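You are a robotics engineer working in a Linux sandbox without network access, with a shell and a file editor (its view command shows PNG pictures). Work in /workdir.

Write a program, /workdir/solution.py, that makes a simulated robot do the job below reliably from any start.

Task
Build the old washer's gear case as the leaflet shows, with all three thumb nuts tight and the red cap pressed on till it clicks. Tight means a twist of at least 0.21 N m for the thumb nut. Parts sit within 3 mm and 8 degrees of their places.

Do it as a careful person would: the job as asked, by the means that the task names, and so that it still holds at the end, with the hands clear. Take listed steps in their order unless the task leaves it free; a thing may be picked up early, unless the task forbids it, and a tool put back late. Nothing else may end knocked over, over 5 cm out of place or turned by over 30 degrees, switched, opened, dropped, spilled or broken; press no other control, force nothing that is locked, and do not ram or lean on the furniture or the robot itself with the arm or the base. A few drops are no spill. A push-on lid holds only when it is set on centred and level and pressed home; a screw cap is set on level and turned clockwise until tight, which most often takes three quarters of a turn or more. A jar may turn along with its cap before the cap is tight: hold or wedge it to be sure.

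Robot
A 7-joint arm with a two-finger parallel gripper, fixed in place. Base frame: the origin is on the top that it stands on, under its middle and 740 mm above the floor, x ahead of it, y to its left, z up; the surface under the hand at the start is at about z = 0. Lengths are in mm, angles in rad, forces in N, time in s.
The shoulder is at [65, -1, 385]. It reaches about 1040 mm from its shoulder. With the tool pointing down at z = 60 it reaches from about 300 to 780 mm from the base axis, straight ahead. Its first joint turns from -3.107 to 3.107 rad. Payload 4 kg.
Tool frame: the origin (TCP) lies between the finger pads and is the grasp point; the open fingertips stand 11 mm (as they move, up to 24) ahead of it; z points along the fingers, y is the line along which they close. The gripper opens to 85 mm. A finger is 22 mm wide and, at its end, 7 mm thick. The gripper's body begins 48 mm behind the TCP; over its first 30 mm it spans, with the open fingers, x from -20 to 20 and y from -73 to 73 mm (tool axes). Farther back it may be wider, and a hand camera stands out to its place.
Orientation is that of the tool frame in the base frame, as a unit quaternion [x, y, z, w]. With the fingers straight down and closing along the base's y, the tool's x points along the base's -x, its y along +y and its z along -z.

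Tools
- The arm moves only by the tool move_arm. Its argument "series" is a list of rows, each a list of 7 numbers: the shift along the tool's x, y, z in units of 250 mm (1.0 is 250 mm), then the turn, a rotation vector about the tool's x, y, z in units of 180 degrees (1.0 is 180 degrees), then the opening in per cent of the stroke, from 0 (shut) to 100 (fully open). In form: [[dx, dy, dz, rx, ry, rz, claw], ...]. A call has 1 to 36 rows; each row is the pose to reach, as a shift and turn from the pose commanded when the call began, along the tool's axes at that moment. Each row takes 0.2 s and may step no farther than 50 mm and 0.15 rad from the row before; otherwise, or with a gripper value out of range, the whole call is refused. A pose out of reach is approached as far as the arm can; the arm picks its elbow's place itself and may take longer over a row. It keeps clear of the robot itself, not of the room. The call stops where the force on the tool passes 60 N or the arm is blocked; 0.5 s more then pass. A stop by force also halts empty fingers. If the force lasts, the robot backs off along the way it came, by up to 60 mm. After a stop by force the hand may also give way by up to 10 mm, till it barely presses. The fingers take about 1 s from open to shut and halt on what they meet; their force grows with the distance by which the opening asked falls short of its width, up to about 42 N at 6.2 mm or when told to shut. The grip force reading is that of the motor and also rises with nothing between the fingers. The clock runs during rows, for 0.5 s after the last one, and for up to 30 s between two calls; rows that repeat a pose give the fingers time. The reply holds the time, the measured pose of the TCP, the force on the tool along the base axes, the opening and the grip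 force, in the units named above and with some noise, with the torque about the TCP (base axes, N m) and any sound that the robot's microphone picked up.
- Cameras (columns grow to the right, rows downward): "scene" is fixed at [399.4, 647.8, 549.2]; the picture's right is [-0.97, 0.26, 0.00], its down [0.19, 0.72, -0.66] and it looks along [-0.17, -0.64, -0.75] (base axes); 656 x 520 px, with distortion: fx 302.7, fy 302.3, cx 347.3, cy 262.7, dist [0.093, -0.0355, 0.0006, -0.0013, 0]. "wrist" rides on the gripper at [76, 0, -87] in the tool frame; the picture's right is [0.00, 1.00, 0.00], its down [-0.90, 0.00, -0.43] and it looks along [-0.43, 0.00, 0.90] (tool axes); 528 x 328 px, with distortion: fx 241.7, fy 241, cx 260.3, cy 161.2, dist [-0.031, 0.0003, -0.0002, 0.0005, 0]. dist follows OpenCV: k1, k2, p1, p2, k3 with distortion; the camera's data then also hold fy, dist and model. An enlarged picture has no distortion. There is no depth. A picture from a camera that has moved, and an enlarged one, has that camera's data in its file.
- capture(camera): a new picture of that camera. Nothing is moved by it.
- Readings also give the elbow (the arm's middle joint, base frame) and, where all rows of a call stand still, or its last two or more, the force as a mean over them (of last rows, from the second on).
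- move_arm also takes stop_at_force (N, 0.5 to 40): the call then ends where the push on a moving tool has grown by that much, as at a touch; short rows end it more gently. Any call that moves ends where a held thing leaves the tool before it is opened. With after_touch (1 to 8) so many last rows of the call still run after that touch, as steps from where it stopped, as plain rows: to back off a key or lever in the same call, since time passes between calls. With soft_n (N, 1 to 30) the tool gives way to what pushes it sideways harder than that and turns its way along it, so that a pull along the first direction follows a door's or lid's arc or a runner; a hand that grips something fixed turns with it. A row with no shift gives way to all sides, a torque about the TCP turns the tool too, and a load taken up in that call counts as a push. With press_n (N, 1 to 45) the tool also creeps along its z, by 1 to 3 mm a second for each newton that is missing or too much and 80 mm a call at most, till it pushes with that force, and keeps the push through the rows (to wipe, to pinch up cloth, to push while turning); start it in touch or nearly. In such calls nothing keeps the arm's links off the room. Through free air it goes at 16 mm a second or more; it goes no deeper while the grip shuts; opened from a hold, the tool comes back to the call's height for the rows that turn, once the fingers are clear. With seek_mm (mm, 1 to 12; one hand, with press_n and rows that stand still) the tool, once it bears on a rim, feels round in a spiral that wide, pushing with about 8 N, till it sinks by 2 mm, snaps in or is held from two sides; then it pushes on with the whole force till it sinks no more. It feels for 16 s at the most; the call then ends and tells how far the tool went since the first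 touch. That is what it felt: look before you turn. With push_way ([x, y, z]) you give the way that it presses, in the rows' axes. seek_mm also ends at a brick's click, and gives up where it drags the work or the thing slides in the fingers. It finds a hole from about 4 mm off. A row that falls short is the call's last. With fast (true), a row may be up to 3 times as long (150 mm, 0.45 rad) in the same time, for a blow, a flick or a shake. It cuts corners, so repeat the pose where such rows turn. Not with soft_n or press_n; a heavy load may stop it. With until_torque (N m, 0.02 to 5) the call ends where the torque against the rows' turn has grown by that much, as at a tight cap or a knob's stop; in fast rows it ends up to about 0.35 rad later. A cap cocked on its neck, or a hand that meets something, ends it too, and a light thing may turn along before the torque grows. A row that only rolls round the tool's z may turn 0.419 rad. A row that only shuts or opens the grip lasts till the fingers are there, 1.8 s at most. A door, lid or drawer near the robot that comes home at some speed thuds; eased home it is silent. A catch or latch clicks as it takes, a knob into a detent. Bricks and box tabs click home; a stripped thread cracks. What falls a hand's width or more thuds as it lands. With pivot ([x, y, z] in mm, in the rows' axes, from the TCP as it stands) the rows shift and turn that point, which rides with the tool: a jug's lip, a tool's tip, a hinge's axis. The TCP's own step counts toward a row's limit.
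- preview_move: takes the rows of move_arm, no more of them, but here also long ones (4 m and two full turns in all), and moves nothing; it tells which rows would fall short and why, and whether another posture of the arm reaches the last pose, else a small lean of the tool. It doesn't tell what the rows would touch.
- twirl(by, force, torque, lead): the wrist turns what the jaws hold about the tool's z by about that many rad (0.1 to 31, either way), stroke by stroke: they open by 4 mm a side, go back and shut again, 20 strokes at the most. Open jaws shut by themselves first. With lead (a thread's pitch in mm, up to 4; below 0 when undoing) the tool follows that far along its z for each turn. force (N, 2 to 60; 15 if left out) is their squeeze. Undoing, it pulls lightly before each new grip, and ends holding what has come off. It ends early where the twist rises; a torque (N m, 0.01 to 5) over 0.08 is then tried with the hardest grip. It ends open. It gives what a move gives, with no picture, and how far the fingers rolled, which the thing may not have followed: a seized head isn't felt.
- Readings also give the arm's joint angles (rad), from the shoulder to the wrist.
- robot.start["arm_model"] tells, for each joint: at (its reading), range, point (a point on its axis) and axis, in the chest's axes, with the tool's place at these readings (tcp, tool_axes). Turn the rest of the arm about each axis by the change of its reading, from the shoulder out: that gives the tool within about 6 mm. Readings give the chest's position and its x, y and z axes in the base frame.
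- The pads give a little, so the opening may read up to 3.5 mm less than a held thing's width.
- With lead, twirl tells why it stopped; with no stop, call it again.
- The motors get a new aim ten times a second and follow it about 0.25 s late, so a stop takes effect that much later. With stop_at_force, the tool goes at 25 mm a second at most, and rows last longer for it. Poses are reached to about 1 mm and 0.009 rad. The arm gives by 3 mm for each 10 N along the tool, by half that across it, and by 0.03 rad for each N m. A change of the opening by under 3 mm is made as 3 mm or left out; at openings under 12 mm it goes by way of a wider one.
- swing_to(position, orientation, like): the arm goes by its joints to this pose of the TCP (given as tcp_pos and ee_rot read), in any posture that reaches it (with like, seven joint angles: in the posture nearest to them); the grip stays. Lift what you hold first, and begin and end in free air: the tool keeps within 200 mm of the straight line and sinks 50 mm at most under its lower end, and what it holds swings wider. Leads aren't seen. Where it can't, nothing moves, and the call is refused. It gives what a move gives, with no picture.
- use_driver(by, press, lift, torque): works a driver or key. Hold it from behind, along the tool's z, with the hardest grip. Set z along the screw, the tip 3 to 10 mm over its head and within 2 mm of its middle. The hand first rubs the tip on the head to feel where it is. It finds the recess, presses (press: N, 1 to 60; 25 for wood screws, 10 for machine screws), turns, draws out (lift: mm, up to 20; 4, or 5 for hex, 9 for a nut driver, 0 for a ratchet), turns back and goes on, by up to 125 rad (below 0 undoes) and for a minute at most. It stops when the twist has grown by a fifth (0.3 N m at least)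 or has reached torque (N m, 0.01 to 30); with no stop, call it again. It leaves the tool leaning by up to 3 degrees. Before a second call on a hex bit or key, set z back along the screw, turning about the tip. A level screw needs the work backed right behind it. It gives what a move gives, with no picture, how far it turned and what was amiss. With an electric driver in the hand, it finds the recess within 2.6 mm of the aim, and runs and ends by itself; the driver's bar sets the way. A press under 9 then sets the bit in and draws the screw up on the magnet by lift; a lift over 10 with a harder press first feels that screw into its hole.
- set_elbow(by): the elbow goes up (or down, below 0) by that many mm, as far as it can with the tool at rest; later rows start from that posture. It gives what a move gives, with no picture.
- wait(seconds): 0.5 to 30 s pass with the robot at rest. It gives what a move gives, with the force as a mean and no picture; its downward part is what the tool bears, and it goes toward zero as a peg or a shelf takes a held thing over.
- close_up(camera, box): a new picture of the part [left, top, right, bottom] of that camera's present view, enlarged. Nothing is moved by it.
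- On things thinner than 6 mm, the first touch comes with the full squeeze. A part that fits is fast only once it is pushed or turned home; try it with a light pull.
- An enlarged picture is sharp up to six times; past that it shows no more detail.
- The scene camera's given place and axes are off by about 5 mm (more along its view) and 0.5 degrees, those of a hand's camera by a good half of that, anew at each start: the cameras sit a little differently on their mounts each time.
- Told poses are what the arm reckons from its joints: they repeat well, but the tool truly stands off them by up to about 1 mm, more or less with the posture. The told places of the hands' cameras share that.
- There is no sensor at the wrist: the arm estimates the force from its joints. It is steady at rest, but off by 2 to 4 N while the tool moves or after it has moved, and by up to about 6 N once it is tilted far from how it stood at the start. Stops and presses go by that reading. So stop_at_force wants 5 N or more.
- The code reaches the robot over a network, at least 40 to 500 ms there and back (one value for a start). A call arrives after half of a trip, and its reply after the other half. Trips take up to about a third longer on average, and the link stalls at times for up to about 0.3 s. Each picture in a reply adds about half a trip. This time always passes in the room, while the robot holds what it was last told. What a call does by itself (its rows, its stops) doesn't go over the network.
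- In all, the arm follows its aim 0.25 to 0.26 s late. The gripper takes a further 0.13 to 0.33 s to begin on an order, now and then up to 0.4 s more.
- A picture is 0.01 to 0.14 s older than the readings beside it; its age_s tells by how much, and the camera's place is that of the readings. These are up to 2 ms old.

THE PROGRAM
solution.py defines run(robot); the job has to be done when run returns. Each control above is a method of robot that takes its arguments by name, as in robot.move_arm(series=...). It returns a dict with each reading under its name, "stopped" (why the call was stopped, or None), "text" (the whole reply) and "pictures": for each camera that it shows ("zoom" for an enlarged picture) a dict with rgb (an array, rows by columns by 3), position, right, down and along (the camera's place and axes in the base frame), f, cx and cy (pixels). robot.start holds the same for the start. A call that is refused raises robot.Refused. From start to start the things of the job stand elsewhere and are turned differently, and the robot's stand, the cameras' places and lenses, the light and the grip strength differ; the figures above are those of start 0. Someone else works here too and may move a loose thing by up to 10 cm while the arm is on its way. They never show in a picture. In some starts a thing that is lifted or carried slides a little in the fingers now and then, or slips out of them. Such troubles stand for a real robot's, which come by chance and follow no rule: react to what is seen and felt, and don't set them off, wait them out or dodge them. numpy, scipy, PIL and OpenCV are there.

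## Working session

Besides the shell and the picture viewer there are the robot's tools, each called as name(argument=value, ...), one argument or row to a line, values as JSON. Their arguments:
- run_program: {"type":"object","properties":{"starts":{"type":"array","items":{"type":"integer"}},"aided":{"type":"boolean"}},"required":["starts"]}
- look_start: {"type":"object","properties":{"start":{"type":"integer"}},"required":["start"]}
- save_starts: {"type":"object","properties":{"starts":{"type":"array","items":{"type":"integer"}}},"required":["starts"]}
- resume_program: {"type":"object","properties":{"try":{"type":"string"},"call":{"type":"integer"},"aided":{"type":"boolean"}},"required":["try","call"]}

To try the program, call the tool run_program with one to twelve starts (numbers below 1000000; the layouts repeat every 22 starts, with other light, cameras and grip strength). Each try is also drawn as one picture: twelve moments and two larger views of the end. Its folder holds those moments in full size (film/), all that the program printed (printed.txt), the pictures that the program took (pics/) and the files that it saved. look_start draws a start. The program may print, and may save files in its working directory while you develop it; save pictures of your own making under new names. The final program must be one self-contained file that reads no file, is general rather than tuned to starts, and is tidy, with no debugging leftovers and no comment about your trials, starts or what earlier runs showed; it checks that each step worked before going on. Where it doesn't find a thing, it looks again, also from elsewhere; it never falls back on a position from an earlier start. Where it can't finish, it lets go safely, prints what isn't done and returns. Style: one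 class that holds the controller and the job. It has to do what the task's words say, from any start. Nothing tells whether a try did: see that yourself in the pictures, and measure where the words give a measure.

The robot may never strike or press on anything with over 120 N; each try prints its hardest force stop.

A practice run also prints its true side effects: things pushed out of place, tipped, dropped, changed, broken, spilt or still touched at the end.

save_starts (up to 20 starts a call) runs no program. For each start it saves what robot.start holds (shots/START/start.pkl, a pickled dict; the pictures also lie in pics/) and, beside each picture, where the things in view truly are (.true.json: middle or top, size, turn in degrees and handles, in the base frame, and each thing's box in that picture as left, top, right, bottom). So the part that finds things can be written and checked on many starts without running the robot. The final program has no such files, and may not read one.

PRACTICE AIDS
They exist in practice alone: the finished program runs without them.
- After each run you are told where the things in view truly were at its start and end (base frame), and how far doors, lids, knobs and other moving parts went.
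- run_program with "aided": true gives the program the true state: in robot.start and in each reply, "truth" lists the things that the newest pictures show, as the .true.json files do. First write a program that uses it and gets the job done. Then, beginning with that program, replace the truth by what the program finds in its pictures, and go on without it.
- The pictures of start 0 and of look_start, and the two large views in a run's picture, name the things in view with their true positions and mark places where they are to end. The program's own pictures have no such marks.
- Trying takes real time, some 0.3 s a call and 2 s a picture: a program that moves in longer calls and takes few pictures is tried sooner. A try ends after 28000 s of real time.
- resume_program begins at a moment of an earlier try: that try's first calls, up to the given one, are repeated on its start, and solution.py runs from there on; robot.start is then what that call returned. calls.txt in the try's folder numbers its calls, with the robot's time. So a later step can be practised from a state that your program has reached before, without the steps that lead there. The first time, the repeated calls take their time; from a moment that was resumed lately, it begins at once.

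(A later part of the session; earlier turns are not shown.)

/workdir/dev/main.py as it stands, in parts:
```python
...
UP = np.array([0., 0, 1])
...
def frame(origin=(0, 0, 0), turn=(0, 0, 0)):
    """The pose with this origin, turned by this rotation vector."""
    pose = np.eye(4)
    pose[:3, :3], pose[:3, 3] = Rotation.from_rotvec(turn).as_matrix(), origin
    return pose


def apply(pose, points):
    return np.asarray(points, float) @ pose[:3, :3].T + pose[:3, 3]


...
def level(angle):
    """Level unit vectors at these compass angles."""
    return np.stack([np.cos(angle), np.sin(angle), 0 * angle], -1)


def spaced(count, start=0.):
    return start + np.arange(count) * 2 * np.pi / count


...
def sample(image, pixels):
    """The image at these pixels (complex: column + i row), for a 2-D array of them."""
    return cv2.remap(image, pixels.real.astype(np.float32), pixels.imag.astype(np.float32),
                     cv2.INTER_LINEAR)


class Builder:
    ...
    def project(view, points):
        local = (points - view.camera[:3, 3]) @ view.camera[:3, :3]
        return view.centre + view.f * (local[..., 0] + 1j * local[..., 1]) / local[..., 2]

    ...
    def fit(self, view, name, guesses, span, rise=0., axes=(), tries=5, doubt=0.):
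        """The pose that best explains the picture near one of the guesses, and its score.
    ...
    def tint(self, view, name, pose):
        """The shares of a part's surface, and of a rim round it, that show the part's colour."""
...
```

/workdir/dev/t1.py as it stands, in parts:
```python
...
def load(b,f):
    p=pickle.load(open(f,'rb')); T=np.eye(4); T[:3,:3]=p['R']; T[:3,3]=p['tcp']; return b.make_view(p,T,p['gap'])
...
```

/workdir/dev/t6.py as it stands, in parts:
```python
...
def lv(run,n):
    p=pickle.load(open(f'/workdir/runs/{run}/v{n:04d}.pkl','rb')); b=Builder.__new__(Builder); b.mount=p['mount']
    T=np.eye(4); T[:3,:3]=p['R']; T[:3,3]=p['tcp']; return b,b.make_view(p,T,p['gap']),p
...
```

```bash
cd /workdir && cat dev/mk.sh && cat dev/hooks.py && cat dev/x_nut.py && cat dev/lg.sh && cat dev/t6.py && cat dev/t1.py && cat dev/mont.py; ls dev; nproc
```

```text
#!/bin/bash
# usage: mk.sh [stop_after_installs] [resume_state] [extra_file]
cd /workdir
{ cat dev/main.py; echo; echo "_STOP=${1:-99}; _RESUME='${2:-}'; _TRACE=['sight','start_on','slide_down','height_on','press','feel','screw','tighten','run_down','pick','put_on','recover','stand_up','seated','locate']"; cat dev/hooks.py; [ -n "$3" ] && cat $3; } > solution.py
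python -c "import ast;ast.parse(open('/workdir/solution.py').read())"


# ======================= development hooks (not part of the final program) =======================
import pickle as _pk, time as _time, traceback as _tb, os as _os, sys as _sys
np.set_printoptions(precision=2, suppress=True, linewidth=200)
_LOG = open('log.txt', 'a', buffering=1)
_S = SimpleNamespace(n=0, t=0., views=0, inst=0, depth=0)
def _log(*a): print(*a, file=_LOG)
def _r(x, d=1): return np.round(np.asarray(x, float), d).tolist()

class _Robot:
    def __init__(self, robot): self._robot = robot; self.start = robot.start; self.Refused = robot.Refused
    def __getattr__(self, name):
        f = getattr(self._robot, name)
        def call(**k):
            t0 = _time.time()
            try: r = f(**k)
            except self.Refused as e:
                _log('REFUSED', name, e, k); raise
            _S.n += 1; _S.t = r.get('t', _S.t)
            who = _sys._getframe(1); chain = []
            while who and len(chain) < 3:
                if who.f_code.co_name not in ('send', 'move', 'rise_to', 'call', 'wrapper', '<listcomp>'): chain.append(who.f_code.co_name)
                who = who.f_back
            opts = {a: b for a, b in k.items() if a not in ('series', 'camera')}
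            extra = [l for l in r['text'].split('\n') if not l.startswith(('t:', 'tcp_pos', 'ee_rot', 'force:', 'ft_torque', 'finger_', 'joint angles', 'elbow', 'chest', 'picture', 'truth', 'joints allow', 'mean force'))]
            if 'tcp_pos' in r and name != 'close_up':
                _log(f"#{_S.n} t={_S.t:.0f} r={_time.time()-t0:.0f} {name}[{len(k.get('series', []))}] {'<'.join(chain[:2])} {opts or ''} p={_r(r['tcp_pos'])} F={_r(r['force'])} T={_r(r['ft_torque'], 3)} gap={r['finger_gap']} gf={r['finger_force']} j7={r['joint angles'][6]:.2f}", ' | '.join(extra)[:330])
            else:
                _log(f"#{_S.n} t={_S.t:.0f} {name} {'<'.join(chain[:2])} {opts}")
            return r
        return call

_mv = Builder.make_view
def _make_view(self, picture, tool, gap):
    v = _mv(self, picture, tool, gap); v.rgb = picture['rgb']; v.n = _S.n; v.k = 0
    p = {k: picture[k] for k in ('position', 'right', 'down', 'along', 'f', 'cx', 'cy', 'rgb')}
    p.update(R=tool[:3, :3], tcp=tool[:3, 3], gap=gap, mount=self.mount, held=tuple(self.held) if self.held else None)
    _pk.dump(p, open(f'v{_S.n:04d}.pkl', 'wb'))
    return v
Builder.make_view = _make_view
_fit = Builder.fit
def _fit2(self, view, name, guesses, span, *a, **k):
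    pose, score = _fit(self, view, name, guesses, span, *a, **k)
    who = _sys._getframe(1).f_code.co_name
    if who not in ('candidates', 'adjust', '<listcomp>', '<genexpr>'):
        tint = self.tint(view, name, pose)
        _log(f"   fit {who} {name} {_r(pose[:3, 3], 2)} axis {_r(pose[:2, 2], 3)} head {np.degrees(np.arctan2(pose[1, 0], pose[0, 0])):.1f} score {score:.2f} tint {_r(tint, 2)} d={_r(pose[:3, 3] - guesses[0][:3, 3])}")
        im = cv2.resize(view.rgb[:, :, ::-1], None, fx=2, fy=2, interpolation=cv2.INTER_CUBIC)
        P, _, w = self.outline(view, name, pose)
        for u, ww in zip(self.project(view, apply(pose, P)), w):
            cv2.circle(im, (int((u.real + .5) * 32 - 8), int((u.imag + .5) * 32 - 8)), 16, (0, 0, 255) if ww == 1 else (255, 0, 255), -1, cv2.LINE_AA, 4)
        cv2.putText(im, f'{who} {name} {score:.2f}', (4, im.shape[0] - 8), 0, .9, (0, 255, 255), 2)
        cv2.imwrite(f'o{view.n:04d}_{view.k}.jpg', im, [1, 80]); view.k += 1
    return pose, score
Builder.fit = _fit2
def _traced(name, show):
    f = getattr(Builder, name)
    def wrapper(self, *a, **k):
        try: out = f(self, *a, **k)
        except Setback as e:
            _log(f'  !! {name}: Setback {e}'); raise
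        _log(f'  -> {name}', show(self, a, out)); return out
    setattr(Builder, name, wrapper)
def _things(ts): return '; '.join(f'{t.name} {t.pose[0, 3]:.0f},{t.pose[1, 3]:.0f},{t.pose[2, 3]:.0f} {t.likeness:.2f}' + ('' if t.pose[2, 2] > .99 else f' ax{_r(t.pose[:3, 2], 2)}') for t in sorted(ts, key=lambda t: t.name))
for _n in _TRACE:
    if hasattr(Builder, _n): _traced(_n, lambda s, a, o: o if not isinstance(o, np.ndarray) else _r(o, 2))
_traced('take_stock', lambda s, a, o: _things(s.loose))
_traced('measure_base', lambda s, a, o: f'{_r(s.built[0].pose[:3, 3], 2)} {_r(s.built[2].pose[:3, 3], 2)} {_r(s.built[6].pose[:3, 3], 2)} mount {_r(s.mount[:3, 3], 2)} {_r(Rotation.from_matrix(s.mount[:3, :3]).as_rotvec(), 4)}')

def _plain(x):
    if isinstance(x, Thing): return ('#T', *x)
    if isinstance(x, list): return [_plain(y) for y in x]
    return x
def _unplain(x):
    if isinstance(x, tuple) and x and isinstance(x[0], str) and x[0] == '#T': return Thing(*x[1:])
    if isinstance(x, list): return [_unplain(y) for y in x]
    return x
_install, _survey = Builder.install, Builder.survey
def _install2(self, name, seat, *a, **k):
    _S.inst += 1
    if _RESUME and _S.inst < _S.resume_inst: return Thing(name, seat)
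    if _RESUME and _S.inst == _S.resume_inst: self.built = _S.built
    if _S.inst > _STOP: raise RuntimeError('dev stop')
    _log(f'== install {_S.inst} {name} at call {_S.n} t={_S.t:.0f} real={_time.time() - _S.t0:.0f}')
    _pk.dump((_S.n, _S.inst, {k: _plain(v) for k, v in self.__dict__.items() if k not in ('robot', 'reply')}), open(f'state{_S.inst:02d}.pk', 'wb'))
    return _install(self, name, seat, *a, **k)
def _survey2(self):
    if not _RESUME: return _survey(self)
    _S.n, _S.resume_inst, state = _pk.load(open(_RESUME, 'rb'))
    self.__dict__.update({k: _unplain(v) for k, v in state.items()})
    _S.built = self.built; self.built = self.built[:9]
Builder.install, Builder.survey = _install2, _survey2

def run(robot):
    _S.t0 = _time.time()
    if _RESUME:
        first = _pk.load(open(_os.path.dirname(_RESUME) + '/start.pk', 'rb'))
        robot.start.update({k: first[k] for k in ('arm_model',) if k not in robot.start})
        robot.start.setdefault('pictures', {}).update(first['pictures'])
    _pk.dump({k: v for k, v in robot.start.items() if k != 'truth'}, open('start.pk', 'wb'))
    try: Builder(_Robot(robot)).run()
    except Exception:
        _log(_tb.format_exc()); print(_tb.format_exc()[-600:])
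    _log(f'== end at call {_S.n} t={_S.t:.0f} real={_time.time() - _S.t0:.0f}')

def _truth(self):
    r = self.robot.capture(camera='wrist')
    t = r['truth']; t = t['things'] if isinstance(t, dict) else t
    return [(x['name'][:5], x['centre'], x['yaw'], x['tilt']) for x in t if x['name'] in ('thumb nut', 'gear case cover', 'gear case base')]
_screw0 = Builder.screw
def _screw(self, *a, **k):
    out = _screw0(self, *a, **k); _log('XX', _r(a[0].pose[:2, 3], 0), _r(a[1:3], 2), out, _truth(self)); return out
Builder.screw = _screw
def _drops(self, number):
    rng = np.random.default_rng(number)
    base, post, *pegs = self.built
    stage = number % 3
    if stage:
        self.install('bearing', over(post, 0), post)
        bushes = [self.install('bush', over(pin, 0), pin) for pin in pegs[:2 + stage // 2]]
        if stage == 2:
            for bush in bushes[:2]: self.install('planet', over(bush, 10), bush)
    names = ['sun', 'bush', 'planet', 'cap', 'bearing', 'nut', 'seal', 'planet', 'nut', 'pulley', 'cover', 'ring']
    spots = [(260, 460), (330, 470), (400, 460), (250, 260), (440, 260), (560, 370), (90, 400), (700, 380), (160, 410), (130, 250), (160, 320), (600, 300)]
    on_base = rng.choice(10, 2, replace=False).tolist() + [10 + number % 2]
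    for k, name in enumerate(names):
        try:
            self.regroup(); self.tried = []
            thing = min((t for t in self.loose if t.name == name and t.pose[2, 2] == 1 and t.likeness != .999), key=lambda t: np.linalg.norm(middle(t) - middle(base)))
            keep, COUNTS[name] = COUNTS[name], 0
            try: self.pick(name)
            finally: COUNTS[name] = keep
            spot = np.array(spots[k], float) if k not in on_base else base.pose[:2, 3] + rng.uniform(-55, 55, 2)
            lean = rng.uniform(.5, 1.) * (radius(name) < 20) + .1
            stance = np.r_[spot, 0, self.front + rng.uniform(-1, 1), lean]
            self.travel(stance); self.rise_to(self.goal[2] + 10); self.grip(self.gap + 14); self.held = None
            self.robot.wait(seconds=1.5)
            self.withdraw()
            v = self.overview(np.r_[spot, 0] + np.r_[rng.uniform(-60, 60, 2), 0])
            r = self.robot.capture(camera='wrist'); t = r['truth']; t = t['things'] if isinstance(t, dict) else t
            word = {'cap': 'shaft cap', 'cover': 'case cover', 'ring': 'ring gear', 'sun': 'sun'}.get(name, name)
            known = [middle(x) for x in self.loose + self.built + _S.dropped if x.name == name]
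            t = [x for x in t if word in x['name'] and all(np.linalg.norm(x['centre'] - m) > 7 for m in known)]
            if not t: _log('DD', name, 'not in truth', v.n); continue
            t = min(t, key=lambda x: np.linalg.norm(x['centre'][:2] - spot)); c = np.array(t['centre'])
            ghost = Thing(name, frame(c - UP * height(name) / 2)); self.opening = 50
            self.travel(np.r_[c[:2], max(c[2] + 60, 0), self.front, 0])
            w = self.look(c, max(radius(name), height(name) / 2) + 14)
            _log('DD', dict(name=name, centre=c.tolist(), tilt=t['tilt'], far=v.n, near=w.n, base=k in on_base))
            _pk.dump(dict(name=name, centre=c, tilt=t['tilt'], far=v.n, near=w.n, built=[tuple(x) for x in self.built], loose=[tuple(x) for x in self.loose + _S.dropped], floor=self.floor, mat=self.mat, mat_size=self.mat_size), open(f'drop{k:02d}.pk', 'wb'))
            _S.dropped.append(ghost); self.built.append(ghost._replace(name='post' if radius(name) < 20 else 'stud')) if c[2] > 30 else None
        except (Setback, ValueError) as e: _log('DD setback', name, e)
def _build(self):
    number = int(_os.getcwd().split('start')[-1]); _S.dropped = []
    self.survey()
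    if number > 4: return _drops(self, number)
    base, post, *pegs = self.built
    ring = self.install('ring', over(base, PLATE), None, 48)
    cover = self.install('cover', over(ring, height('ring')), None, 90)
    self.fasten([self.install('nut', over(stud, height('ring') + EAR_TOP), stud) for stud in pegs[4:]])
Builder.build = _build
#!/bin/bash
# usage: lg.sh run from to [width]
sed -E 's/ ?\|? ?joints allow a turn[^]]*\]//; s/mean force: \[[^]]*\]//; s/ T=\[[^]]*\]//; s/move_arm//; s/; the commanded pose.*//; s/the force on the tool changed by as much as was asked/GUARD/' /workdir/runs/$1/log.txt | awk -v a=$2 -v b=$3 '/^#/{n=substr($1,2)+0} n>=a && n<=b' | grep -v close_up | cut -c1-${4:-200}
import sys,re,time,pickle,glob; sys.path.insert(0,'/workdir/dev')
from main import *
from t1 import overlay
def lv(run,n):
    p=pickle.load(open(f'/workdir/runs/{run}/v{n:04d}.pkl','rb')); b=Builder.__new__(Builder); b.mount=p['mount']
    T=np.eye(4); T[:3,:3]=p['R']; T[:3,3]=p['tcp']; return b,b.make_view(p,T,p['gap']),p
if __name__=='__main__':
  np.set_printoptions(precision=2,suppress=True)
  for run in sys.argv[3:]:
    for l in open(f'/workdir/runs/{run}/log.txt'):
        if l.startswith('#'): n=int(l.split()[0][1:])
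        m=re.match(r'   fit (\w+) ([a-z ]+) \[(.*?)\].*score ([0-9.-]*).*d=\[(.*)\]',l)
        if not m or m.group(1)!=sys.argv[1] or m.group(2) not in sys.argv[2].split(','): continue
        name=m.group(2); pos=np.array(eval(m.group(3))); d=np.array(eval(m.group(5)))
        b,v,p=lv(run,n); t0=time.time()
        if m.group(1)=='pick': g=frame(pos-d); pose,sc=b.fit(v,name,[g],11,rise=10)
        else:
            g=v.tool@p['held'][1]; pose,sc=b.fit(v,name,[g],6,rise=6,axes=[.1*v.tool[:3,1]]+[.1*v.tool[:3,0]]*(name=='ring'),doubt=.02)
        print(run[4:],n,name,'old',m.group(4),d,'new %.2f'%sc,(pose-g)[:3,3],pose[:2,2],'%.1fs'%(time.time()-t0))
import sys,time,pickle; sys.path.insert(0,'/workdir/dev')
from main import *
TR={'bearing':[(478,472),(528,472)],'bush':[(485+55*k,415) for k in range(4)],'planet':[(29+62*k,465) for k in range(4)],'sun':[(485,340)],'ring':[(615,298)],'cover':[(160,315)],'nut':[(585+50*k,472) for k in range(3)],'seal':[(25,270)],'pulley':[(28,345)],'cap':[(490,265)],'base':[(350,345)]}
cals=pickle.load(open('/workdir/dev/cals.pk','rb'))
def load(b,f):
    p=pickle.load(open(f,'rb')); T=np.eye(4); T[:3,:3]=p['R']; T[:3,3]=p['tcp']; return b.make_view(p,T,p['gap'])
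if __name__=='__main__':
  b=Builder.__new__(Builder); b.mount=np.eye(4); good={n:[] for n in TR}; bad={n:[] for n in TR}; t0=time.time()
  for s in cals:
    for k,x in enumerate((110,350,590)):
        v=load(b,f'/workdir/runs/010_start{s}/sv{k}.pkl')
        for n in TR:
            for sc,p in b.candidates(v,n,np.array([x,380,8.]),170,6 if radius(n)<20 else 2):
                d=min(np.linalg.norm(p[:2,3]-q) for q in TR[n]); (good if d<6 else bad if d>radius(n)+8 else {n:[]})[n].append((round(float(sc*(1+np.subtract(*b.tint(v,n,p)))/2),2),round(float(sc),2),*np.round(b.tint(v,n,p),2).tolist(),*p[:2,3].round().astype(int).tolist()))
  print(time.time()-t0)
  for n in TR: print(n,len(good[n]),len(TR[n])*12,sorted(good[n])[:3],'med',np.median([g[0] for g in good[n]]),'\n     BAD',sorted(bad[n])[::-1][:3])
def overlay(b,v,rgb,n,p,k=2,text=''):
    im=cv2.resize(rgb[:,:,::-1],None,fx=k,fy=k,interpolation=cv2.INTER_CUBIC); P,_,w=b.outline(v,n,p)
    for u,ww in zip(b.project(v,apply(p,P)),w): cv2.circle(im,(int((u.real+.5)*k*16-8),int((u.imag+.5)*k*16-8)),16,(0,0,255) if ww==1 else (255,0,255),-1,cv2.LINE_AA,4)
    cv2.putText(im,text,(4,im.shape[0]-8),0,.3*k+.1,(0,255,255),1); return im
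import sys,cv2,numpy as np
# usage: mont.py out cols width files...
out,cols,w=sys.argv[1],int(sys.argv[2]),int(sys.argv[3]); ims=[]
for f in sys.argv[4:]:
    im=cv2.imread(f); im=cv2.resize(im,(w,int(im.shape[0]*w/im.shape[1])),interpolation=cv2.INTER_AREA if w<im.shape[1] else cv2.INTER_CUBIC)
    cv2.putText(im,f.split('/')[-1][:-4],(4,16),0,.5,(0,0,255),1); ims.append(im)
h=max(i.shape[0] for i in ims); ims=[np.pad(i,((0,h-i.shape[0]),(0,0),(0,0))) for i in ims]
while len(ims)%cols: ims.append(ims[0]*0)
cv2.imwrite(out,np.vstack([np.hstack(ims[k:k+cols]) for k in range(0,len(ims),cols)]))
__pycache__
base.py
brief.sh
cals.pk
hooks.py
lg.sh
lt.sh
main.py
main_v1.py
main_v2.py
mk.sh
mont.py
nut.py
prof.py
prof2.py
prof3.py
t1.py
t10.py
t2.py
t3.py
t4.py
t5.py
t6.py
t7.py
t8.py
t9.py
topng.py
vis.py
x_nut.py
2
```

```bash
cd /workdir && for s in 0 1 2; do echo == $s; grep -E "XX|-> feel|-> screw|-> tighten|nut:" runs/017_start$s/log.txt | cut -c1-160; done; ls runs | tail -12
```

```text
== 0
  -> feel 7.544875605777264
  -> screw None
XX [411.0, 380.0] [7.54, 34.91] None [('gear ', [350.0, 334.0, 71.0], -180.0, 0), ('thumb', [411.0, 381.0, 73.0], -61.0, 0)]
  -> feel 0.5448756057772641
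  -> feel 7.44487560577727
  -> screw None
XX [288.0, 380.0] [7.44, 34.41] None [('gear ', [350.0, 334.0, 71.0], -180.0, 0), ('thumb', [411.0, 381.0, 73.0], -61.0, 0)]
  -> feel 0.744875605777267
  -> feel 7.44487560577727
  -> screw None
XX [350.0, 274.0] [7.44, 34.41] None [('gear ', [350.0, 334.0, 71.0], -180.0, 0), ('thumb', [411.0, 381.0, 73.0], -61.0, 0)]
  -> feel 0.744875605777267
  -> feel 0.5448756057772641
  -> screw None
XX [411.0, 380.0] [0.54, 5.24] None [('gear ', [350.0, 334.0, 71.0], -180.0, 0), ('thumb', [411.0, 381.0, 73.0], 83.0, 0)]
  -> tighten False
  -> feel 0.8448756057772755
  -> screw None
XX [288.0, 380.0] [0.84, 6.75] None [('gear ', [350.0, 334.0, 70.0], -180.0, 0), ('thumb', [411.0, 381.0, 73.0], 83.0, 0)]
  -> tighten False
  -> feel 0.8448756057772755
  -> screw None
XX [350.0, 274.0] [0.84, 6.75] None [('gear ', [350.0, 334.0, 70.0], -180.0, 0), ('thumb', [411.0, 381.0, 73.0], 83.0, 0)]
  -> tighten False
  -> feel 0.24487560577726697
  -> screw 0.36842857142857144
XX [411.0, 380.0] [0.24, 3.73] 0.36842857142857144 [('gear ', [350.0, 334.0, 70.0], 180.0, 0), ('thumb', [411.0, 381.0, 73.0], 83.0, 0)]
  -> feel 0.24487560577726697
  -> tighten True
  -> feel -0.05512439422273019
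  -> screw 0.38442857142857134
XX [288.0, 380.0] [-0.06, 2.5] 0.38442857142857134 [('gear ', [350.0, 334.0, 70.0], 180.0, 0), ('thumb', [411.0, 381.0, 73.0], 83.0, 0)]
  -> feel -0.05512439422273019
  -> tighten True
  -> feel -0.05512439422273019
  -> screw 0.4652857142857144
XX [350.0, 274.0] [-0.06, 2.5] 0.4652857142857144 [('gear ', [350.0, 334.0, 70.0], 180.0, 0), ('thumb', [412.0, 380.0, 73.0], 83.0, 0)]
  -> feel 0.14487560577727265
  -> tighten True
== 1
  -> feel 7.544948755785896
  -> screw None
XX [412.0, 381.0] [7.54, 34.91] None [('gear ', [350.0, 333.0, 71.0], 180.0, 0), ('thumb', [411.0, 381.0, 73.0], -60.0, 0)]
  -> feel 0.7449487557858987
  -> feel 7.444948755785887
  -> screw None
XX [289.0, 381.0] [7.44, 34.41] None [('gear ', [350.0, 333.0, 71.0], 180.0, 0), ('thumb', [412.0, 381.0, 73.0], -60.0, 0)]
  -> feel 0.7449487557858987
  -> feel 7.544948755785896
  -> screw None
XX [350.0, 274.0] [7.54, 34.91] None [('gear ', [350.0, 333.0, 71.0], 180.0, 0), ('thumb', [412.0, 381.0, 73.0], -60.0, 0)]
  -> feel 0.5449487557858959
  -> feel 0.5449487557858959
  -> screw None
XX [412.0, 381.0] [0.54, 5.24] None [('gear ', [351.0, 333.0, 71.0], 180.0, 0), ('thumb', [412.0, 381.0, 73.0], 92.0, 0)]
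  -> tighten False
  -> feel 0.6449487557858902
  -> screw None
XX [289.0, 381.0] [0.64, 5.74] None [('gear ', [350.0, 333.0, 70.0], 180.0, 0), ('thumb', [412.0, 381.0, 73.0], 92.0, 0)]
  -> tighten False
  -> feel 0.7449487557858987
  -> screw None
XX [350.0, 274.0] [0.74, 6.24] None [('gear ', [350.0, 333.0, 70.0], 180.0, 0), ('thumb', [412.0, 381.0, 73.0], 92.0, 0)]
  -> tighten False
  -> feel 0.14494875578589017
  -> screw 0.4188571428571428
XX [412.0, 381.0] [0.14, 3.23] 0.4188571428571428 [('gear ', [350.0, 333.0, 70.0], 180.0, 0), ('thumb', [412.0, 381.0, 73.0], 91.0, 0)]
  -> feel 0.044948755785895855
  -> tighten True
  -> feel 0.044948755785895855
  -> screw 0.2995714285714286
XX [289.0, 381.0] [0.04, 2.73] 0.2995714285714286 [('gear ', [350.0, 333.0, 70.0], 180.0, 0), ('thumb', [412.0, 381.0, 73.0], 91.0, 0)]
  -> feel 0.044948755785895855
  -> tighten True
  -> feel -0.05505124421411267
  -> screw 0.28914285714285715
XX [350.0, 274.0] [-0.06, 2.5] 0.28914285714285715 [('gear ', [350.0, 333.0, 70.0], 180.0, 0), ('thumb', [412.0, 381.0, 73.0], 91.0, 0)]
  -> feel -0.05505124421411267
  -> tighten True
== 2
  -> feel 7.544910391498803
  -> screw None
XX [411.0, 381.0] [7.54, 34.91] None [('gear ', [350.0, 333.0, 71.0], -180.0, 0), ('thumb', [411.0, 381.0, 73.0], -62.0, 0)]
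  -> feel 0.4449103914988086
  -> feel 7.044910391498803
  -> screw None
XX [288.0, 381.0] [7.04, 32.4] None [('gear ', [350.0, 333.0, 71.0], -180.0, 0), ('thumb', [411.0, 380.0, 73.0], -62.0, 0)]
  -> feel 0.7449103914988058
  -> feel 7.444910391498809
  -> screw None
XX [350.0, 274.0] [7.44, 34.41] None [('gear ', [350.0, 333.0, 71.0], -180.0, 0), ('thumb', [411.0, 380.0, 73.0], -62.0, 0)]
  -> feel 0.5449103914988029
  -> feel 0.5449103914988029
  -> screw None
XX [411.0, 381.0] [0.54, 5.24] None [('gear ', [350.0, 333.0, 71.0], -180.0, 0), ('thumb', [411.0, 381.0, 73.0], 91.0, 0)]
  -> tighten False
  -> feel 0.8449103914988001
  -> screw None
XX [288.0, 381.0] [0.84, 6.75] None [('gear ', [350.0, 333.0, 70.0], -180.0, 0), ('thumb', [411.0, 380.0, 73.0], 93.0, 0)]
  -> tighten False
  -> feel 0.5449103914988029
  -> screw None
XX [350.0, 274.0] [0.54, 5.24] None [('gear ', [350.0, 333.0, 70.0], -180.0, 0), ('thumb', [411.0, 380.0, 73.0], 93.0, 0)]
  -> tighten False
  -> feel 0.14491039149879725
  -> screw 0.34042857142857147
XX [411.0, 381.0] [0.14, 3.23] 0.34042857142857147 [('gear ', [350.0, 333.0, 70.0], 180.0, 0), ('thumb', [411.0, 380.0, 73.0], 92.0, 0)]
  -> feel -0.05508960850119138
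  -> tighten True
  -> feel -0.05508960850119138
  -> screw 0.371
XX [288.0, 381.0] [-0.06, 2.5] 0.371 [('gear ', [350.0, 333.0, 70.0], 180.0, 0), ('thumb', [411.0, 380.0, 73.0], 92.0, 0)]
  -> feel -0.45508960850119706
  -> tighten True
  -> feel -0.1550896085011999
  -> screw 0.2897142857142857
XX [350.0, 274.0] [-0.16, 2.5] 0.2897142857142857 [('gear ', [350.0, 333.0, 70.0], 180.0, 0), ('thumb', [412.0, 380.0, 73.0], 92.0, 0)]
  -> feel -0.05508960850119138
  -> tighten True
016_start2
016_start3
016_start4
017_start0
017_start1
017_start10
017_start12
017_start2
017_start6
017_start7
017_start8
017_start9
```

```bash
cd /workdir && cat runs/017_start8/printed.txt | head -40; grep -n -E "== |!!|-> locate|-> pick" runs/017_start8/log.txt | cut -c1-170 | head -60
```

```text
bush: a pose was out of reach
bush: it was not found
bush: a pose was out of reach
bush: a pose was out of reach
bush: a pose was out of reach
bush: it was not found
bush: a pose was out of reach
bush: it is no longer where it was
bush: it is no longer where it was
bush: it was not found
bush: a pose was out of reach
bush: a pose was out of reach
bush: a pose was out of reach
bush: a pose was out of reach
bush: a pose was out of reach
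bush: it is no longer where it was
Not finished: the bush could not be fitted. Still to be fitted: 1 bearing, 2 bush, 4 planet, 1 sun, 1 ring, 1 cover, 3 nut, 1 seal, 1 pulley, 1 cap.
25:== install 1 bearing at call 19 t=38 real=49
29:  -> locate Thing(name='bearing', pose=array([[  1.  ,   0.  ,   0.  , 478.1 ],
36:  -> pick None
71:== install 2 bush at call 48 t=89 real=127
100:  -> locate Thing(name='bush', pose=array([[  1.  ,   0.  ,   0.  , 485.51],
107:  -> pick None
128:== install 3 bush at call 78 t=154 real=216
208:  -> locate Thing(name='bush', pose=array([[  1.  ,   0.  ,   0.  , 650.48],
215:  -> pick None
236:== install 4 bush at call 107 t=224 real=310
350:  !! pick: Setback a pose was out of reach
475:  !! pick: Setback it was not found
594:  !! pick: Setback a pose was out of reach
705:  !! pick: Setback a pose was out of reach
844:  !! pick: Setback a pose was out of reach
957:  !! pick: Setback it was not found
1084:  !! pick: Setback a pose was out of reach
1188:  -> locate None
1189:  !! pick: Setback it is no longer where it was
1232:  -> locate None
1233:  !! pick: Setback it is no longer where it was
1339:  !! pick: Setback it was not found
1459:  !! pick: Setback a pose was out of reach
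1575:  !! pick: Setback a pose was out of reach
1687:  !! pick: Setback a pose was out of reach
1795:  !! pick: Setback a pose was out of reach
1903:  !! pick: Setback a pose was out of reach
1992:  -> locate None
1993:  !! pick: Setback it is no longer where it was
1995:== end at call 375 t=1084 real=1220
```

```bash
cd /workdir && for s in 6 7 9 10 12; do echo == $s; grep -E "^DD" runs/017_start$s/log.txt | cut -c1-170; done
```

```text
== 6
DD {'name': 'sun', 'centre': [268.0, 493.0, 51.0], 'tilt': 0, 'far': 30, 'near': 33, 'base': False}
DD {'name': 'bush', 'centre': [326.0, 471.0, 26.0], 'tilt': 54, 'far': 44, 'near': 47, 'base': False}
DD {'name': 'planet', 'centre': [397.0, 463.0, 21.0], 'tilt': 0, 'far': 58, 'near': 61, 'base': False}
DD setback cap stopped in row 22: the arm was blocked (upper arm on something outside); the commanded pose is now the measured one
DD setback bearing a pose was out of reach
DD setback nut stopped in row 15: the held thing left the tool; the commanded pose is now the measured one
DD setback seal a pose was out of reach
DD setback planet a pose was out of reach
DD setback nut a pose was out of reach
DD setback pulley a pose was out of reach
DD setback cover min() iterable argument is empty
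DD setback ring a pose was out of reach
== 7
DD {'name': 'sun', 'centre': [282.0, 497.0, 51.0], 'tilt': 0, 'far': 93, 'near': 96, 'base': False}
DD {'name': 'bush', 'centre': [344.0, 442.0, 17.0], 'tilt': 97, 'far': 107, 'near': 110, 'base': False}
DD {'name': 'planet', 'centre': [407.0, 472.0, 21.0], 'tilt': 0, 'far': 121, 'near': 124, 'base': False}
DD setback cap a pose was out of reach
DD setback bearing stopped in row 22: the arm was blocked; the commanded pose is now the measured one
DD setback nut a pose was out of reach
DD setback seal a pose was out of reach
DD setback planet a pose was out of reach
DD setback nut a pose was out of reach
DD setback pulley a pose was out of reach
DD setback cover min() iterable argument is empty
DD setback ring the fingers met something beside it
== 9
DD {'name': 'sun', 'centre': [239.0, 494.0, 51.0], 'tilt': 0, 'far': 31, 'near': 34, 'base': False}
DD setback bush a pose was out of reach
DD {'name': 'planet', 'centre': [407.0, 466.0, 21.0], 'tilt': 0, 'far': 59, 'near': 62, 'base': False}
DD setback cap stopped in row 8: the held thing left the tool; the commanded pose is now the measured one
DD {'name': 'bearing', 'centre': [430.0, 283.0, 13.0], 'tilt': 0, 'far': 79, 'near': 82, 'base': False}
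DD setback nut a pose was out of reach
DD {'name': 'seal', 'centre': [69.0, 421.0, 13.0], 'tilt': 0, 'far': 102, 'near': 105, 'base': False}
DD setback planet a pose was out of reach
DD {'name': 'nut', 'centre': [548.0, 379.0, 20.0], 'tilt': 45, 'far': 124, 'near': 127, 'base': True}
DD setback pulley a pose was out of reach
DD setback cover min() iterable argument is empty
DD setback ring the fingers met something beside it
== 10
DD {'name': 'sun', 'centre': [289.0, 493.0, 51.0], 'tilt': 0, 'far': 112, 'near': 115, 'base': False}
DD {'name': 'bush', 'centre': [284.0, 445.0, 17.0], 'tilt': 97, 'far': 127, 'near': 130, 'base': False}
DD {'name': 'planet', 'centre': [404.0, 473.0, 21.0], 'tilt': 0, 'far': 141, 'near': 144, 'base': False}
DD cap not in truth 156
DD {'name': 'bearing', 'centre': [423.0, 276.0, 13.0], 'tilt': 0, 'far': 168, 'near': 171, 'base': False}
DD {'name': 'nut', 'centre': [543.0, 383.0, 16.0], 'tilt': 0, 'far': 183, 'near': 186, 'base': False}
DD {'name': 'seal', 'centre': [304.0, 419.0, 24.0], 'tilt': 37, 'far': 197, 'near': 200, 'base': True}
DD setback planet a pose was out of reach
DD nut not in truth 219
DD setback pulley a pose was out of reach
DD {'name': 'cover', 'centre': [294.0, 302.0, 45.0], 'tilt': 32, 'far': 237, 'near': 240, 'base': True}
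DD setback ring a pose was out of reach
== 12
DD setback sun a pose was out of reach
DD {'name': 'bush', 'centre': [371.0, 501.0, 17.0], 'tilt': 97, 'far': 43, 'near': 46, 'base': False}
DD {'name': 'planet', 'centre': [242.0, 363.0, 23.0], 'tilt': 165, 'far': 57, 'near': 60, 'base': True}
DD setback cap a pose was out of reach
DD setback bearing a pose was out of reach
DD setback nut a pose was out of reach
DD {'name': 'seal', 'centre': [70.0, 417.0, 13.0], 'tilt': 0, 'far': 75, 'near': 78, 'base': False}
DD setback planet a pose was out of reach
DD {'name': 'nut', 'centre': [153.0, 423.0, 22.0], 'tilt': 90, 'far': 97, 'near': 100, 'base': False}
DD {'name': 'pulley', 'centre': [126.0, 249.0, 20.0], 'tilt': 8, 'far': 111, 'near': 114, 'base': False}
DD setback cover min() iterable argument is empty
DD {'name': 'ring', 'centre': [627.0, 321.0, 27.0], 'tilt': 0, 'far': 125, 'near': 128, 'base': False}
```

```bash
cd /workdir && sed -n '1,24p;70,100p' runs/017_start8/log.txt | grep -v close_up | sed -E 's/ ?\|? ?joints allow a turn[^]]*\]//; s/mean force: \[[^]]*\]//; s/ T=\[[^]]*\]//; s/move_arm//' | cut -c1-420; ls runs/017_start8 | head -5; ls runs/017_start8/film
```

```text
#1 t=4 r=3 [16] travel<overview  p=[101.2, 371.4, 285.4] F=[-1.0, 0.0, 0.2] gap=85.2 gf=0.1 j7=0.14 
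#3 t=8 r=2 [11] travel<overview  p=[352.4, 371.9, 284.9] F=[-1.0, -0.9, -0.2] gap=85.2 gf=0.1 j7=0.72 
#5 t=11 r=2 [11] travel<overview  p=[602.4, 371.6, 284.2] F=[-0.3, -0.8, -0.5] gap=85.2 gf=0.1 j7=1.01 
#7 t=15 r=2 [8] measure_base<survey  p=[281.9, 344.3, 197.4] F=[-0.5, -1.9, -0.4] gap=85.2 gf=0.1 j7=0.65 
#9 t=19 r=2 [13] measure_base<survey  p=[353.4, 344.4, 142.4] F=[0.8, -0.4, 0.2] gap=85.2 gf=0.0 j7=-0.40 
#11 t=23 r=3 [13] measure_base<survey  p=[352.9, 345.2, 142.5] F=[0.1, -0.3, -1.3] gap=85.2 gf=0.0 j7=0.77 
#13 t=27 r=2 [13] measure_base<survey  p=[352.5, 344.2, 142.8] F=[-1.8, -0.3, -0.1] gap=85.2 gf=0.0 j7=1.93 
   fit measure_base base [352.56, 345.49, 7.63] axis [0.0, 0.0] head 0.0 score 0.68 tint [1.0, 0.12] d=[-0.4, 0.8, 0.2]
#15 t=33 r=4 [19] measure_base<survey  p=[350.5, 344.0, 142.2] F=[-0.3, -1.7, -0.6] gap=0.0 gf=29.2 j7=0.18 
#16 t=34 r=1 [2] measure_base<survey  p=[350.6, 345.5, 82.1] F=[-0.4, -1.1, 0.3] gap=0.0 gf=29.5 j7=0.24 
#17 t=36 r=4 [11] touch<measure_base {'stop_at_force': 7} p=[350.3, 344.5, 66.8] F=[-0.8, -1.7, 0.7] gap=0.0 gf=29.5 j7=0.24 stopped in row 8: the force on the tool changed by as much as was asked; the commanded pose now lies on the row's line, as far along as the tool got
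#18 t=37 r=3 [1] touch<measure_base  p=[350.2, 344.5, 66.7] F=[-1.9, -2.9, 6.9] gap=0.0 gf=31.9 j7=0.24 
#19 t=38 r=2 [2] measure_base<survey  p=[349.4, 344.1, 142.6] F=[-1.1, -1.1, -1.4] gap=0.0 gf=29.3 j7=0.19 
  -> measure_base [350.09, 344.85, 7.48] [381.59, 344.92, 21.48] [411.47, 380.53, 21.48] mount [-3.14, 0.89, 0.74] [0.0011, 0.0027, -0.0062]
  -> take_stock cover 160,315,7 0.52; planet 91,464,7 0.65; planet 153,465,7 0.61; planet 29,464,7 0.60; planet 215,465,7 0.53; pulley 28,344,7 0.78; seal 24,266,7 0.79
  -> take_stock bearing 481,472,7 0.70; bearing 532,472,7 0.64; bush 485,415,7 0.65; cap 491,265,7 0.69; cover 160,315,7 0.52; planet 91,464,7 0.65; planet 153,465,7 0.61; planet 29,464,7 0.60; planet 215,465,7 0.53; pulley 28,344,7 0.78; seal 24,266,7 0.79; sun 485,340,7 0.49
  -> take_stock bearing 527,472,7 0.74; bearing 476,471,7 0.74; bush 650,414,7 0.67; bush 485,415,7 0.65; cap 490,264,7 0.69; cover 160,315,7 0.52; nut 635,471,7 0.81; nut 585,471,7 0.79; nut 685,472,7 0.69; planet 91,464,7 0.65; planet 153,465,7 0.61; planet 29,464,7 0.60; planet 215,465,7 0.53; pulley 28,344,7 0.78; ring 615,297,7 0.70; seal 24,266,7 0.79; sun 485,339,7 0.53
  -> height_on 0.39287016195924096
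== install 2 bush at call 48 t=89 real=127
#49 t=92 r=2 [7] travel<overview  p=[382.2, 364.4, 292.4] F=[-1.0, -1.8, 1.4] gap=85.2 gf=0.0 j7=0.77 
  -> take_stock bearing 527,472,7 0.74; bush 650,414,7 0.67; bush 540,415,7 0.63; bush 485,414,7 0.62; cap 491,264,7 0.70; cover 160,315,7 0.52; nut 635,471,7 0.81; nut 585,471,7 0.79; nut 685,472,7 0.69; planet 91,464,7 0.65; planet 153,465,7 0.61; planet 29,464,7 0.60; planet 215,465,7 0.53; pulley 28,344,7 0.78; ring 615,297,7 0.70; seal 24,266,7 0.79; sun 485,340,7 0.60
   fit fit_tilted bush [547.57, 413.42, 2.03] axis [-0.513, 0.054] head 167.0 score 0.35 tint [0.49, 0.13] d=[16.6, -2.7, -39.4]
   fit fit_tilted bush [550.36, 413.05, -4.69] axis [-0.361, 0.012] head 167.7 score 0.39 tint [0.54, 0.17] d=[5.5, 1.6, -7.8]
   fit fit_tilted bush [549.9, 412.92, -3.68] axis [-0.362, 0.075] head 167.7 score 0.40 tint [0.54, 0.13] d=[1.0, 0.9, 0.6]
   fit fit_tilted bush [549.7, 412.91, -3.19] axis [-0.368, 0.095] head 167.7 score 0.40 tint [0.54, 0.13] d=[0.4, 0.4, 0.3]
#51 t=98 r=4 [13] travel<overview  p=[401.1, 349.9, 207.3] F=[-0.8, -1.6, 0.5] gap=85.2 gf=0.1 j7=-0.26 
#53 t=105 r=4 [22] travel<overview  p=[331.3, 349.6, 207.9] F=[-0.7, -0.9, -0.3] gap=85.2 gf=0.1 j7=1.73 
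#54 t=106 r=1 [1] travel<overview  p=[331.2, 350.0, 207.7] F=[-0.8, -1.0, -0.6] gap=85.2 gf=0.1 j7=1.73 
#56 t=112 r=4 [18] travel<overview  p=[101.3, 371.4, 292.5] F=[-0.5, -1.6, 0.4] gap=85.2 gf=0.1 j7=0.10 
  -> take_stock bearing 527,472,7 0.74; bush 650,414,7 0.67; bush 540,415,7 0.63; bush 485,414,7 0.62; cap 491,264,7 0.70; cover 160,315,7 0.51; nut 635,471,7 0.81; nut 585,471,7 0.79; nut 685,472,7 0.69; planet 29,464,7 0.60; planet 215,465,7 0.53; planet 153,464,7 0.49; planet 91,464,7 0.42; pulley 28,344,7 0.80; ring 615,297,7 0.70; seal 23,265,7 0.77; sun 485,340,7 0.60
#58 t=117 r=3 [11] travel<overview  p=[352.8, 371.5, 291.8] F=[-0.7, -1.9, 0.0] gap=85.2 gf=0.0 j7=0.69 
  -> take_stock bearing 527,472,7 0.74; bush 485,415,7 0.68; bush 650,414,7 0.67; bush 540,415,7 0.63; cap 491,264,7 0.70; cover 160,315,7 0.51; nut 635,471,7 0.81; nut 585,471,7 0.79; nut 685,472,7 0.69; planet 29,464,7 0.60; planet 215,465,7 0.53; planet 153,464,7 0.49; planet 91,464,7 0.42; pulley 28,344,7 0.80; ring 615,297,7 0.70; seal 23,265,7 0.77; sun 485,340,7 0.60
   fit fit_tilted bush [547.99, 415.23, 3.17] axis [-0.383, -0.345] head -91.6 score 0.29 tint [0.5, 0.13] d=[19.7, -2.1, -38.2]
   fit fit_tilted bush [551.89, 414.41, -4.82] axis [-0.252, -0.262] head -93.5 score 0.36 tint [0.56, 0.13] d=[1.8, 2.0, -7.8]
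   fit fit_tilted bush [555.4, 413.33, -13.11] axis [-0.086, -0.227] head -93.8 score 0.43 tint [0.61, 0.14] d=[2.4, 0.3, -8.3]
   fit fit_tilted bush [555.48, 413.17, -13.45] axis [-0.07, -0.214] head -93.8 score 0.43 tint [0.61, 0.14] d=[-0.4, 0.4, -0.4]
#60 t=124 r=4 [11] travel<overview  p=[602.7, 371.8, 291.8] F=[-0.2, -1.7, 0.1] gap=85.2 gf=0.2 j7=0.99 
  -> take_stock bearing 527,471,7 0.75; bush 485,415,7 0.68; bush 650,414,7 0.66; cap 491,264,7 0.70; cover 160,315,7 0.51; nut 635,471,7 0.83; nut 585,471,7 0.81; nut 685,472,7 0.69; planet 29,464,7 0.60; planet 215,465,7 0.53; planet 153,464,7 0.49; planet 91,464,7 0.42; pulley 28,344,7 0.80; ring 615,297,7 0.70; seal 23,265,7 0.77; sun 485,339,7 0.53
#62 t=128 r=3 [8] travel<locate  p=[485.1, 414.5, 129.4] F=[-0.3, -3.0, 0.7] gap=26.4 gf=0.1 j7=0.85 
   fit locate bush [485.52, 414.2, 7.15] axis [0.0, 0.0] head 0.0 score 0.81 tint [0.78, 0.0] d=[0.3, -0.4, -0.3]
  -> locate Thing(name='bush', pose=array([[  1.  ,   0.  ,   0.  , 485.51],
calls.txt
film
film.png
log.txt
o0012_0.jpg
00_0s.png
01_47s.png
02_70s.png
03_112s.png
04_173s.png
05_224s.png
06_326s.png
07_422s.png
08_605s.png
09_845s.png
10_942s.png
11_1084s.png
```

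```bash
cd /workdir && cat > /tmp/a.py <<'E'
import sys; sys.path.insert(0,'/workdir/dev')
from t6 import *
ims=[]
for run,n in (('017_start8',6),('017_start8',61)):
    b,v,p=lv(run,n); ims.append(cv2.resize(p['rgb'][:,:,::-1],None,fx=2,fy=2,interpolation=cv2.INTER_CUBIC)); print(p['rgb'].shape,p['f'])
cv2.imwrite('/tmp/a.png',np.vstack(ims))
E
python /tmp/a.py
```

```text
(328, 528, 3) 392.5
(328, 528, 3) 392.5
```

View /tmp/a.png

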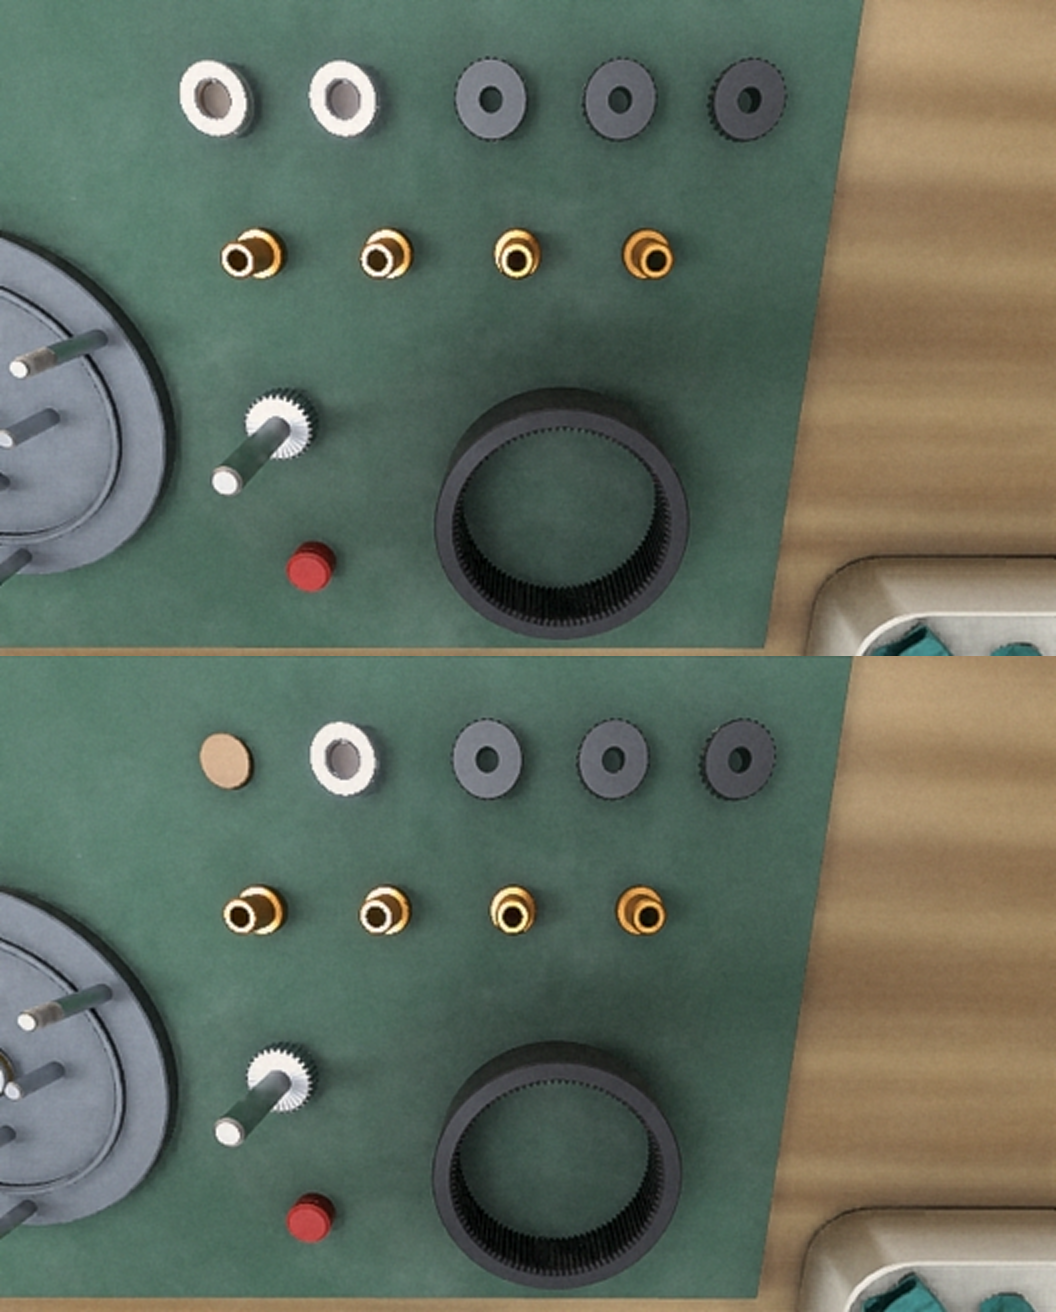

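```bash
cd /workdir && cat > /tmp/a.py <<'E'
import sys; sys.path.insert(0,'/workdir/dev')
from t6 import *
np.set_printoptions(precision=2,suppress=True,linewidth=200)
for run,n in (('017_start8',6),('017_start8',61)):
    b,v,p=lv(run,n)
    for k in range(4):
        pose,sc=b.fit(v,'bush',[frame((485+55*k,415,7.5))],5)
        print(pose[:3,3],sc,b.tint(v,'bush',pose))
        u=b.project(v,apply(pose,5.2*level(spaced(6))+UP*36)); print(p['rgb'][u.imag.round().astype(int),u.real.round().astype(int)].tolist()); print(sample(v.hues,u[None])[0].round(2).tolist())
E
python /tmp/a.py
```

```text
[487.85 415.39   7.5 ] 0.7622525605630399 (np.float64(0.4132300974684119), np.float64(0.0))
[[255, 241, 228], [255, 246, 228], [255, 243, 223], [251, 243, 227], [255, 245, 223], [255, 245, 226]]
[[0.07000000029802322, -0.07000000029802322, 0.6200000047683716], [0.07000000029802322, -0.10999999940395355, 0.6700000166893005], [0.07000000029802322, -0.10000000149011612, 0.6899999976158142], [0.029999999329447746, -0.09000000357627869, 0.5799999833106995], [0.03999999910593033, -0.10999999940395355, 0.6200000047683716], [0.05999999865889549, -0.10000000149011612, 0.6700000166893005]]
[542.87 415.21   7.5 ] 0.7570048387187291 (np.float64(0.32249709401079774), np.float64(0.0))
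[[248, 236, 221], [255, 246, 229], [255, 242, 230], [229, 219, 203], [252, 242, 223], [255, 245, 223]]
[[0.05999999865889549, -0.09000000357627869, 0.6200000047683716], [0.07000000029802322, -0.09000000357627869, 0.6899999976158142], [0.07000000029802322, -0.07999999821186066, 0.699999988079071], [0.03999999910593033, -0.07999999821186066, 0.5799999833106995], [0.03999999910593033, -0.09000000357627869, 0.6399999856948853], [0.03999999910593033, -0.09000000357627869, 0.6800000071525574]]
[597.84 415.     7.5 ] 0.7331556989525081 (np.float64(0.2845984189537672), np.float64(0.0))
[[255, 240, 183], [255, 246, 182], [255, 238, 195], [255, 240, 210], [255, 240, 195], [255, 240, 170]]
[[0.09000000357627869, -0.30000001192092896, 0.6600000262260437], [0.07000000029802322, -0.3100000023841858, 0.6800000071525574], [0.09000000357627869, -0.2199999988079071, 0.7200000286102295], [0.07999999821186066, -0.1599999964237213, 0.6499999761581421], [0.05000000074505806, -0.23999999463558197, 0.6200000047683716], [0.07000000029802322, -0.3499999940395355, 0.6399999856948853]]
[653.22 414.82   7.5 ] 0.7846034884654436 (np.float64(0.720182455448754), np.float64(0.0))
[[233, 178, 112], [245, 195, 120], [249, 197, 119], [242, 191, 121], [247, 197, 122], [240, 191, 124]]
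[[0.2800000011920929, -0.49000000953674316, 0.49000000953674316], [0.23999999463558197, -0.5, 0.6200000047683716], [0.25, -0.5099999904632568, 0.6499999761581421], [0.25, -0.5, 0.5600000023841858], [0.23999999463558197, -0.5, 0.5899999737739563], [0.23000000417232513, -0.47999998927116394, 0.5099999904632568]]
[484.82 413.74   7.5 ] 0.7622107772068818 (np.float64(0.4122142421508638), np.float64(0.0))
[[255, 243, 214], [255, 243, 220], [254, 241, 219], [255, 240, 205], [252, 239, 218], [255, 242, 219]]
[[0.07000000029802322, -0.12999999523162842, 0.6499999761581421], [0.07000000029802322, -0.11999999731779099, 0.6600000262260437], [0.05999999865889549, -0.10999999940395355, 0.6899999976158142], [0.05000000074505806, -0.17000000178813934, 0.6100000143051147], [0.03999999910593033, -0.10999999940395355, 0.5899999737739563], [0.07000000029802322, -0.10999999940395355, 0.6800000071525574]]
[539.9  413.94   7.5 ] 0.7361274736905725 (np.float64(0.297376453550809), np.float64(0.0))
[[254, 242, 230], [253, 242, 221], [252, 236, 223], [248, 237, 222], [255, 243, 222], [251, 240, 225]]
[[0.05999999865889549, -0.07000000029802322, 0.6000000238418579], [0.05999999865889549, -0.10000000149011612, 0.6600000262260437], [0.07000000029802322, -0.09000000357627869, 0.6800000071525574], [0.03999999910593033, -0.09000000357627869, 0.6200000047683716], [0.05000000074505806, -0.10000000149011612, 0.6299999952316284], [0.03999999910593033, -0.07999999821186066, 0.6600000262260437]]
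[594.69 414.08   7.5 ] 0.7281659317809118 (np.float64(0.23923541239990523), np.float64(0.0))
[[254, 235, 181], [255, 240, 179], [255, 238, 190], [253, 242, 195], [248, 235, 189], [252, 238, 179]]
[[0.10000000149011612, -0.30000001192092896, 0.5799999833106995], [0.07999999821186066, -0.33000001311302185, 0.6200000047683716], [0.09000000357627869, -0.23999999463558197, 0.6700000166893005], [0.05999999865889549, -0.25999999046325684, 0.6000000238418579], [0.05000000074505806, -0.23999999463558197, 0.6100000143051147], [0.05999999865889549, -0.3100000023841858, 0.6000000238418579]]
[650.08 414.26   7.5 ] 0.7633800213898194 (np.float64(0.7216777248143618), np.float64(0.0))
[[202, 155, 95], [235, 186, 113], [239, 181, 103], [237, 194, 124], [238, 185, 113], [233, 184, 116]]
[[0.25, -0.47999998927116394, 0.44999998807907104], [0.25, -0.5299999713897705, 0.550000011920929], [0.27000001072883606, -0.5400000214576721, 0.6000000238418579], [0.23000000417232513, -0.5, 0.5199999809265137], [0.25999999046325684, -0.5, 0.5699999928474426], [0.23000000417232513, -0.4699999988079071, 0.5]]
```

```bash
cd /workdir && cat > /tmp/a.py <<'E'
import sys; sys.path.insert(0,'/workdir/dev')
from t6 import *
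ims=[]
for f in sorted(glob.glob('/workdir/runs/017_start*/drop*.pk')):
    d=pickle.load(open(f,'rb'))
    if d['tilt']<5: continue
    run=f.split('/')[-2]; b,v,p=lv(run,d['near']); im=cv2.resize(p['rgb'][:,:,::-1],(396,246),interpolation=cv2.INTER_AREA)
    cv2.putText(im,f"{run[9:]} {d['name']} {d['tilt']} n{d['near']}",(4,16),0,.5,(0,0,255),1); ims.append(im)
for n in (106,126):
    b,v,p=lv('015_start6',n); ims.append(cv2.resize(p['rgb'][:,:,::-1],(396,246),interpolation=cv2.INTER_AREA))
while len(ims)%3: ims.append(ims[0]*0)
cv2.imwrite('/tmp/a.png',np.vstack([np.hstack(ims[k:k+3]) for k in range(0,len(ims),3)]))
E
python /tmp/a.py
```

```text
(no output)
```

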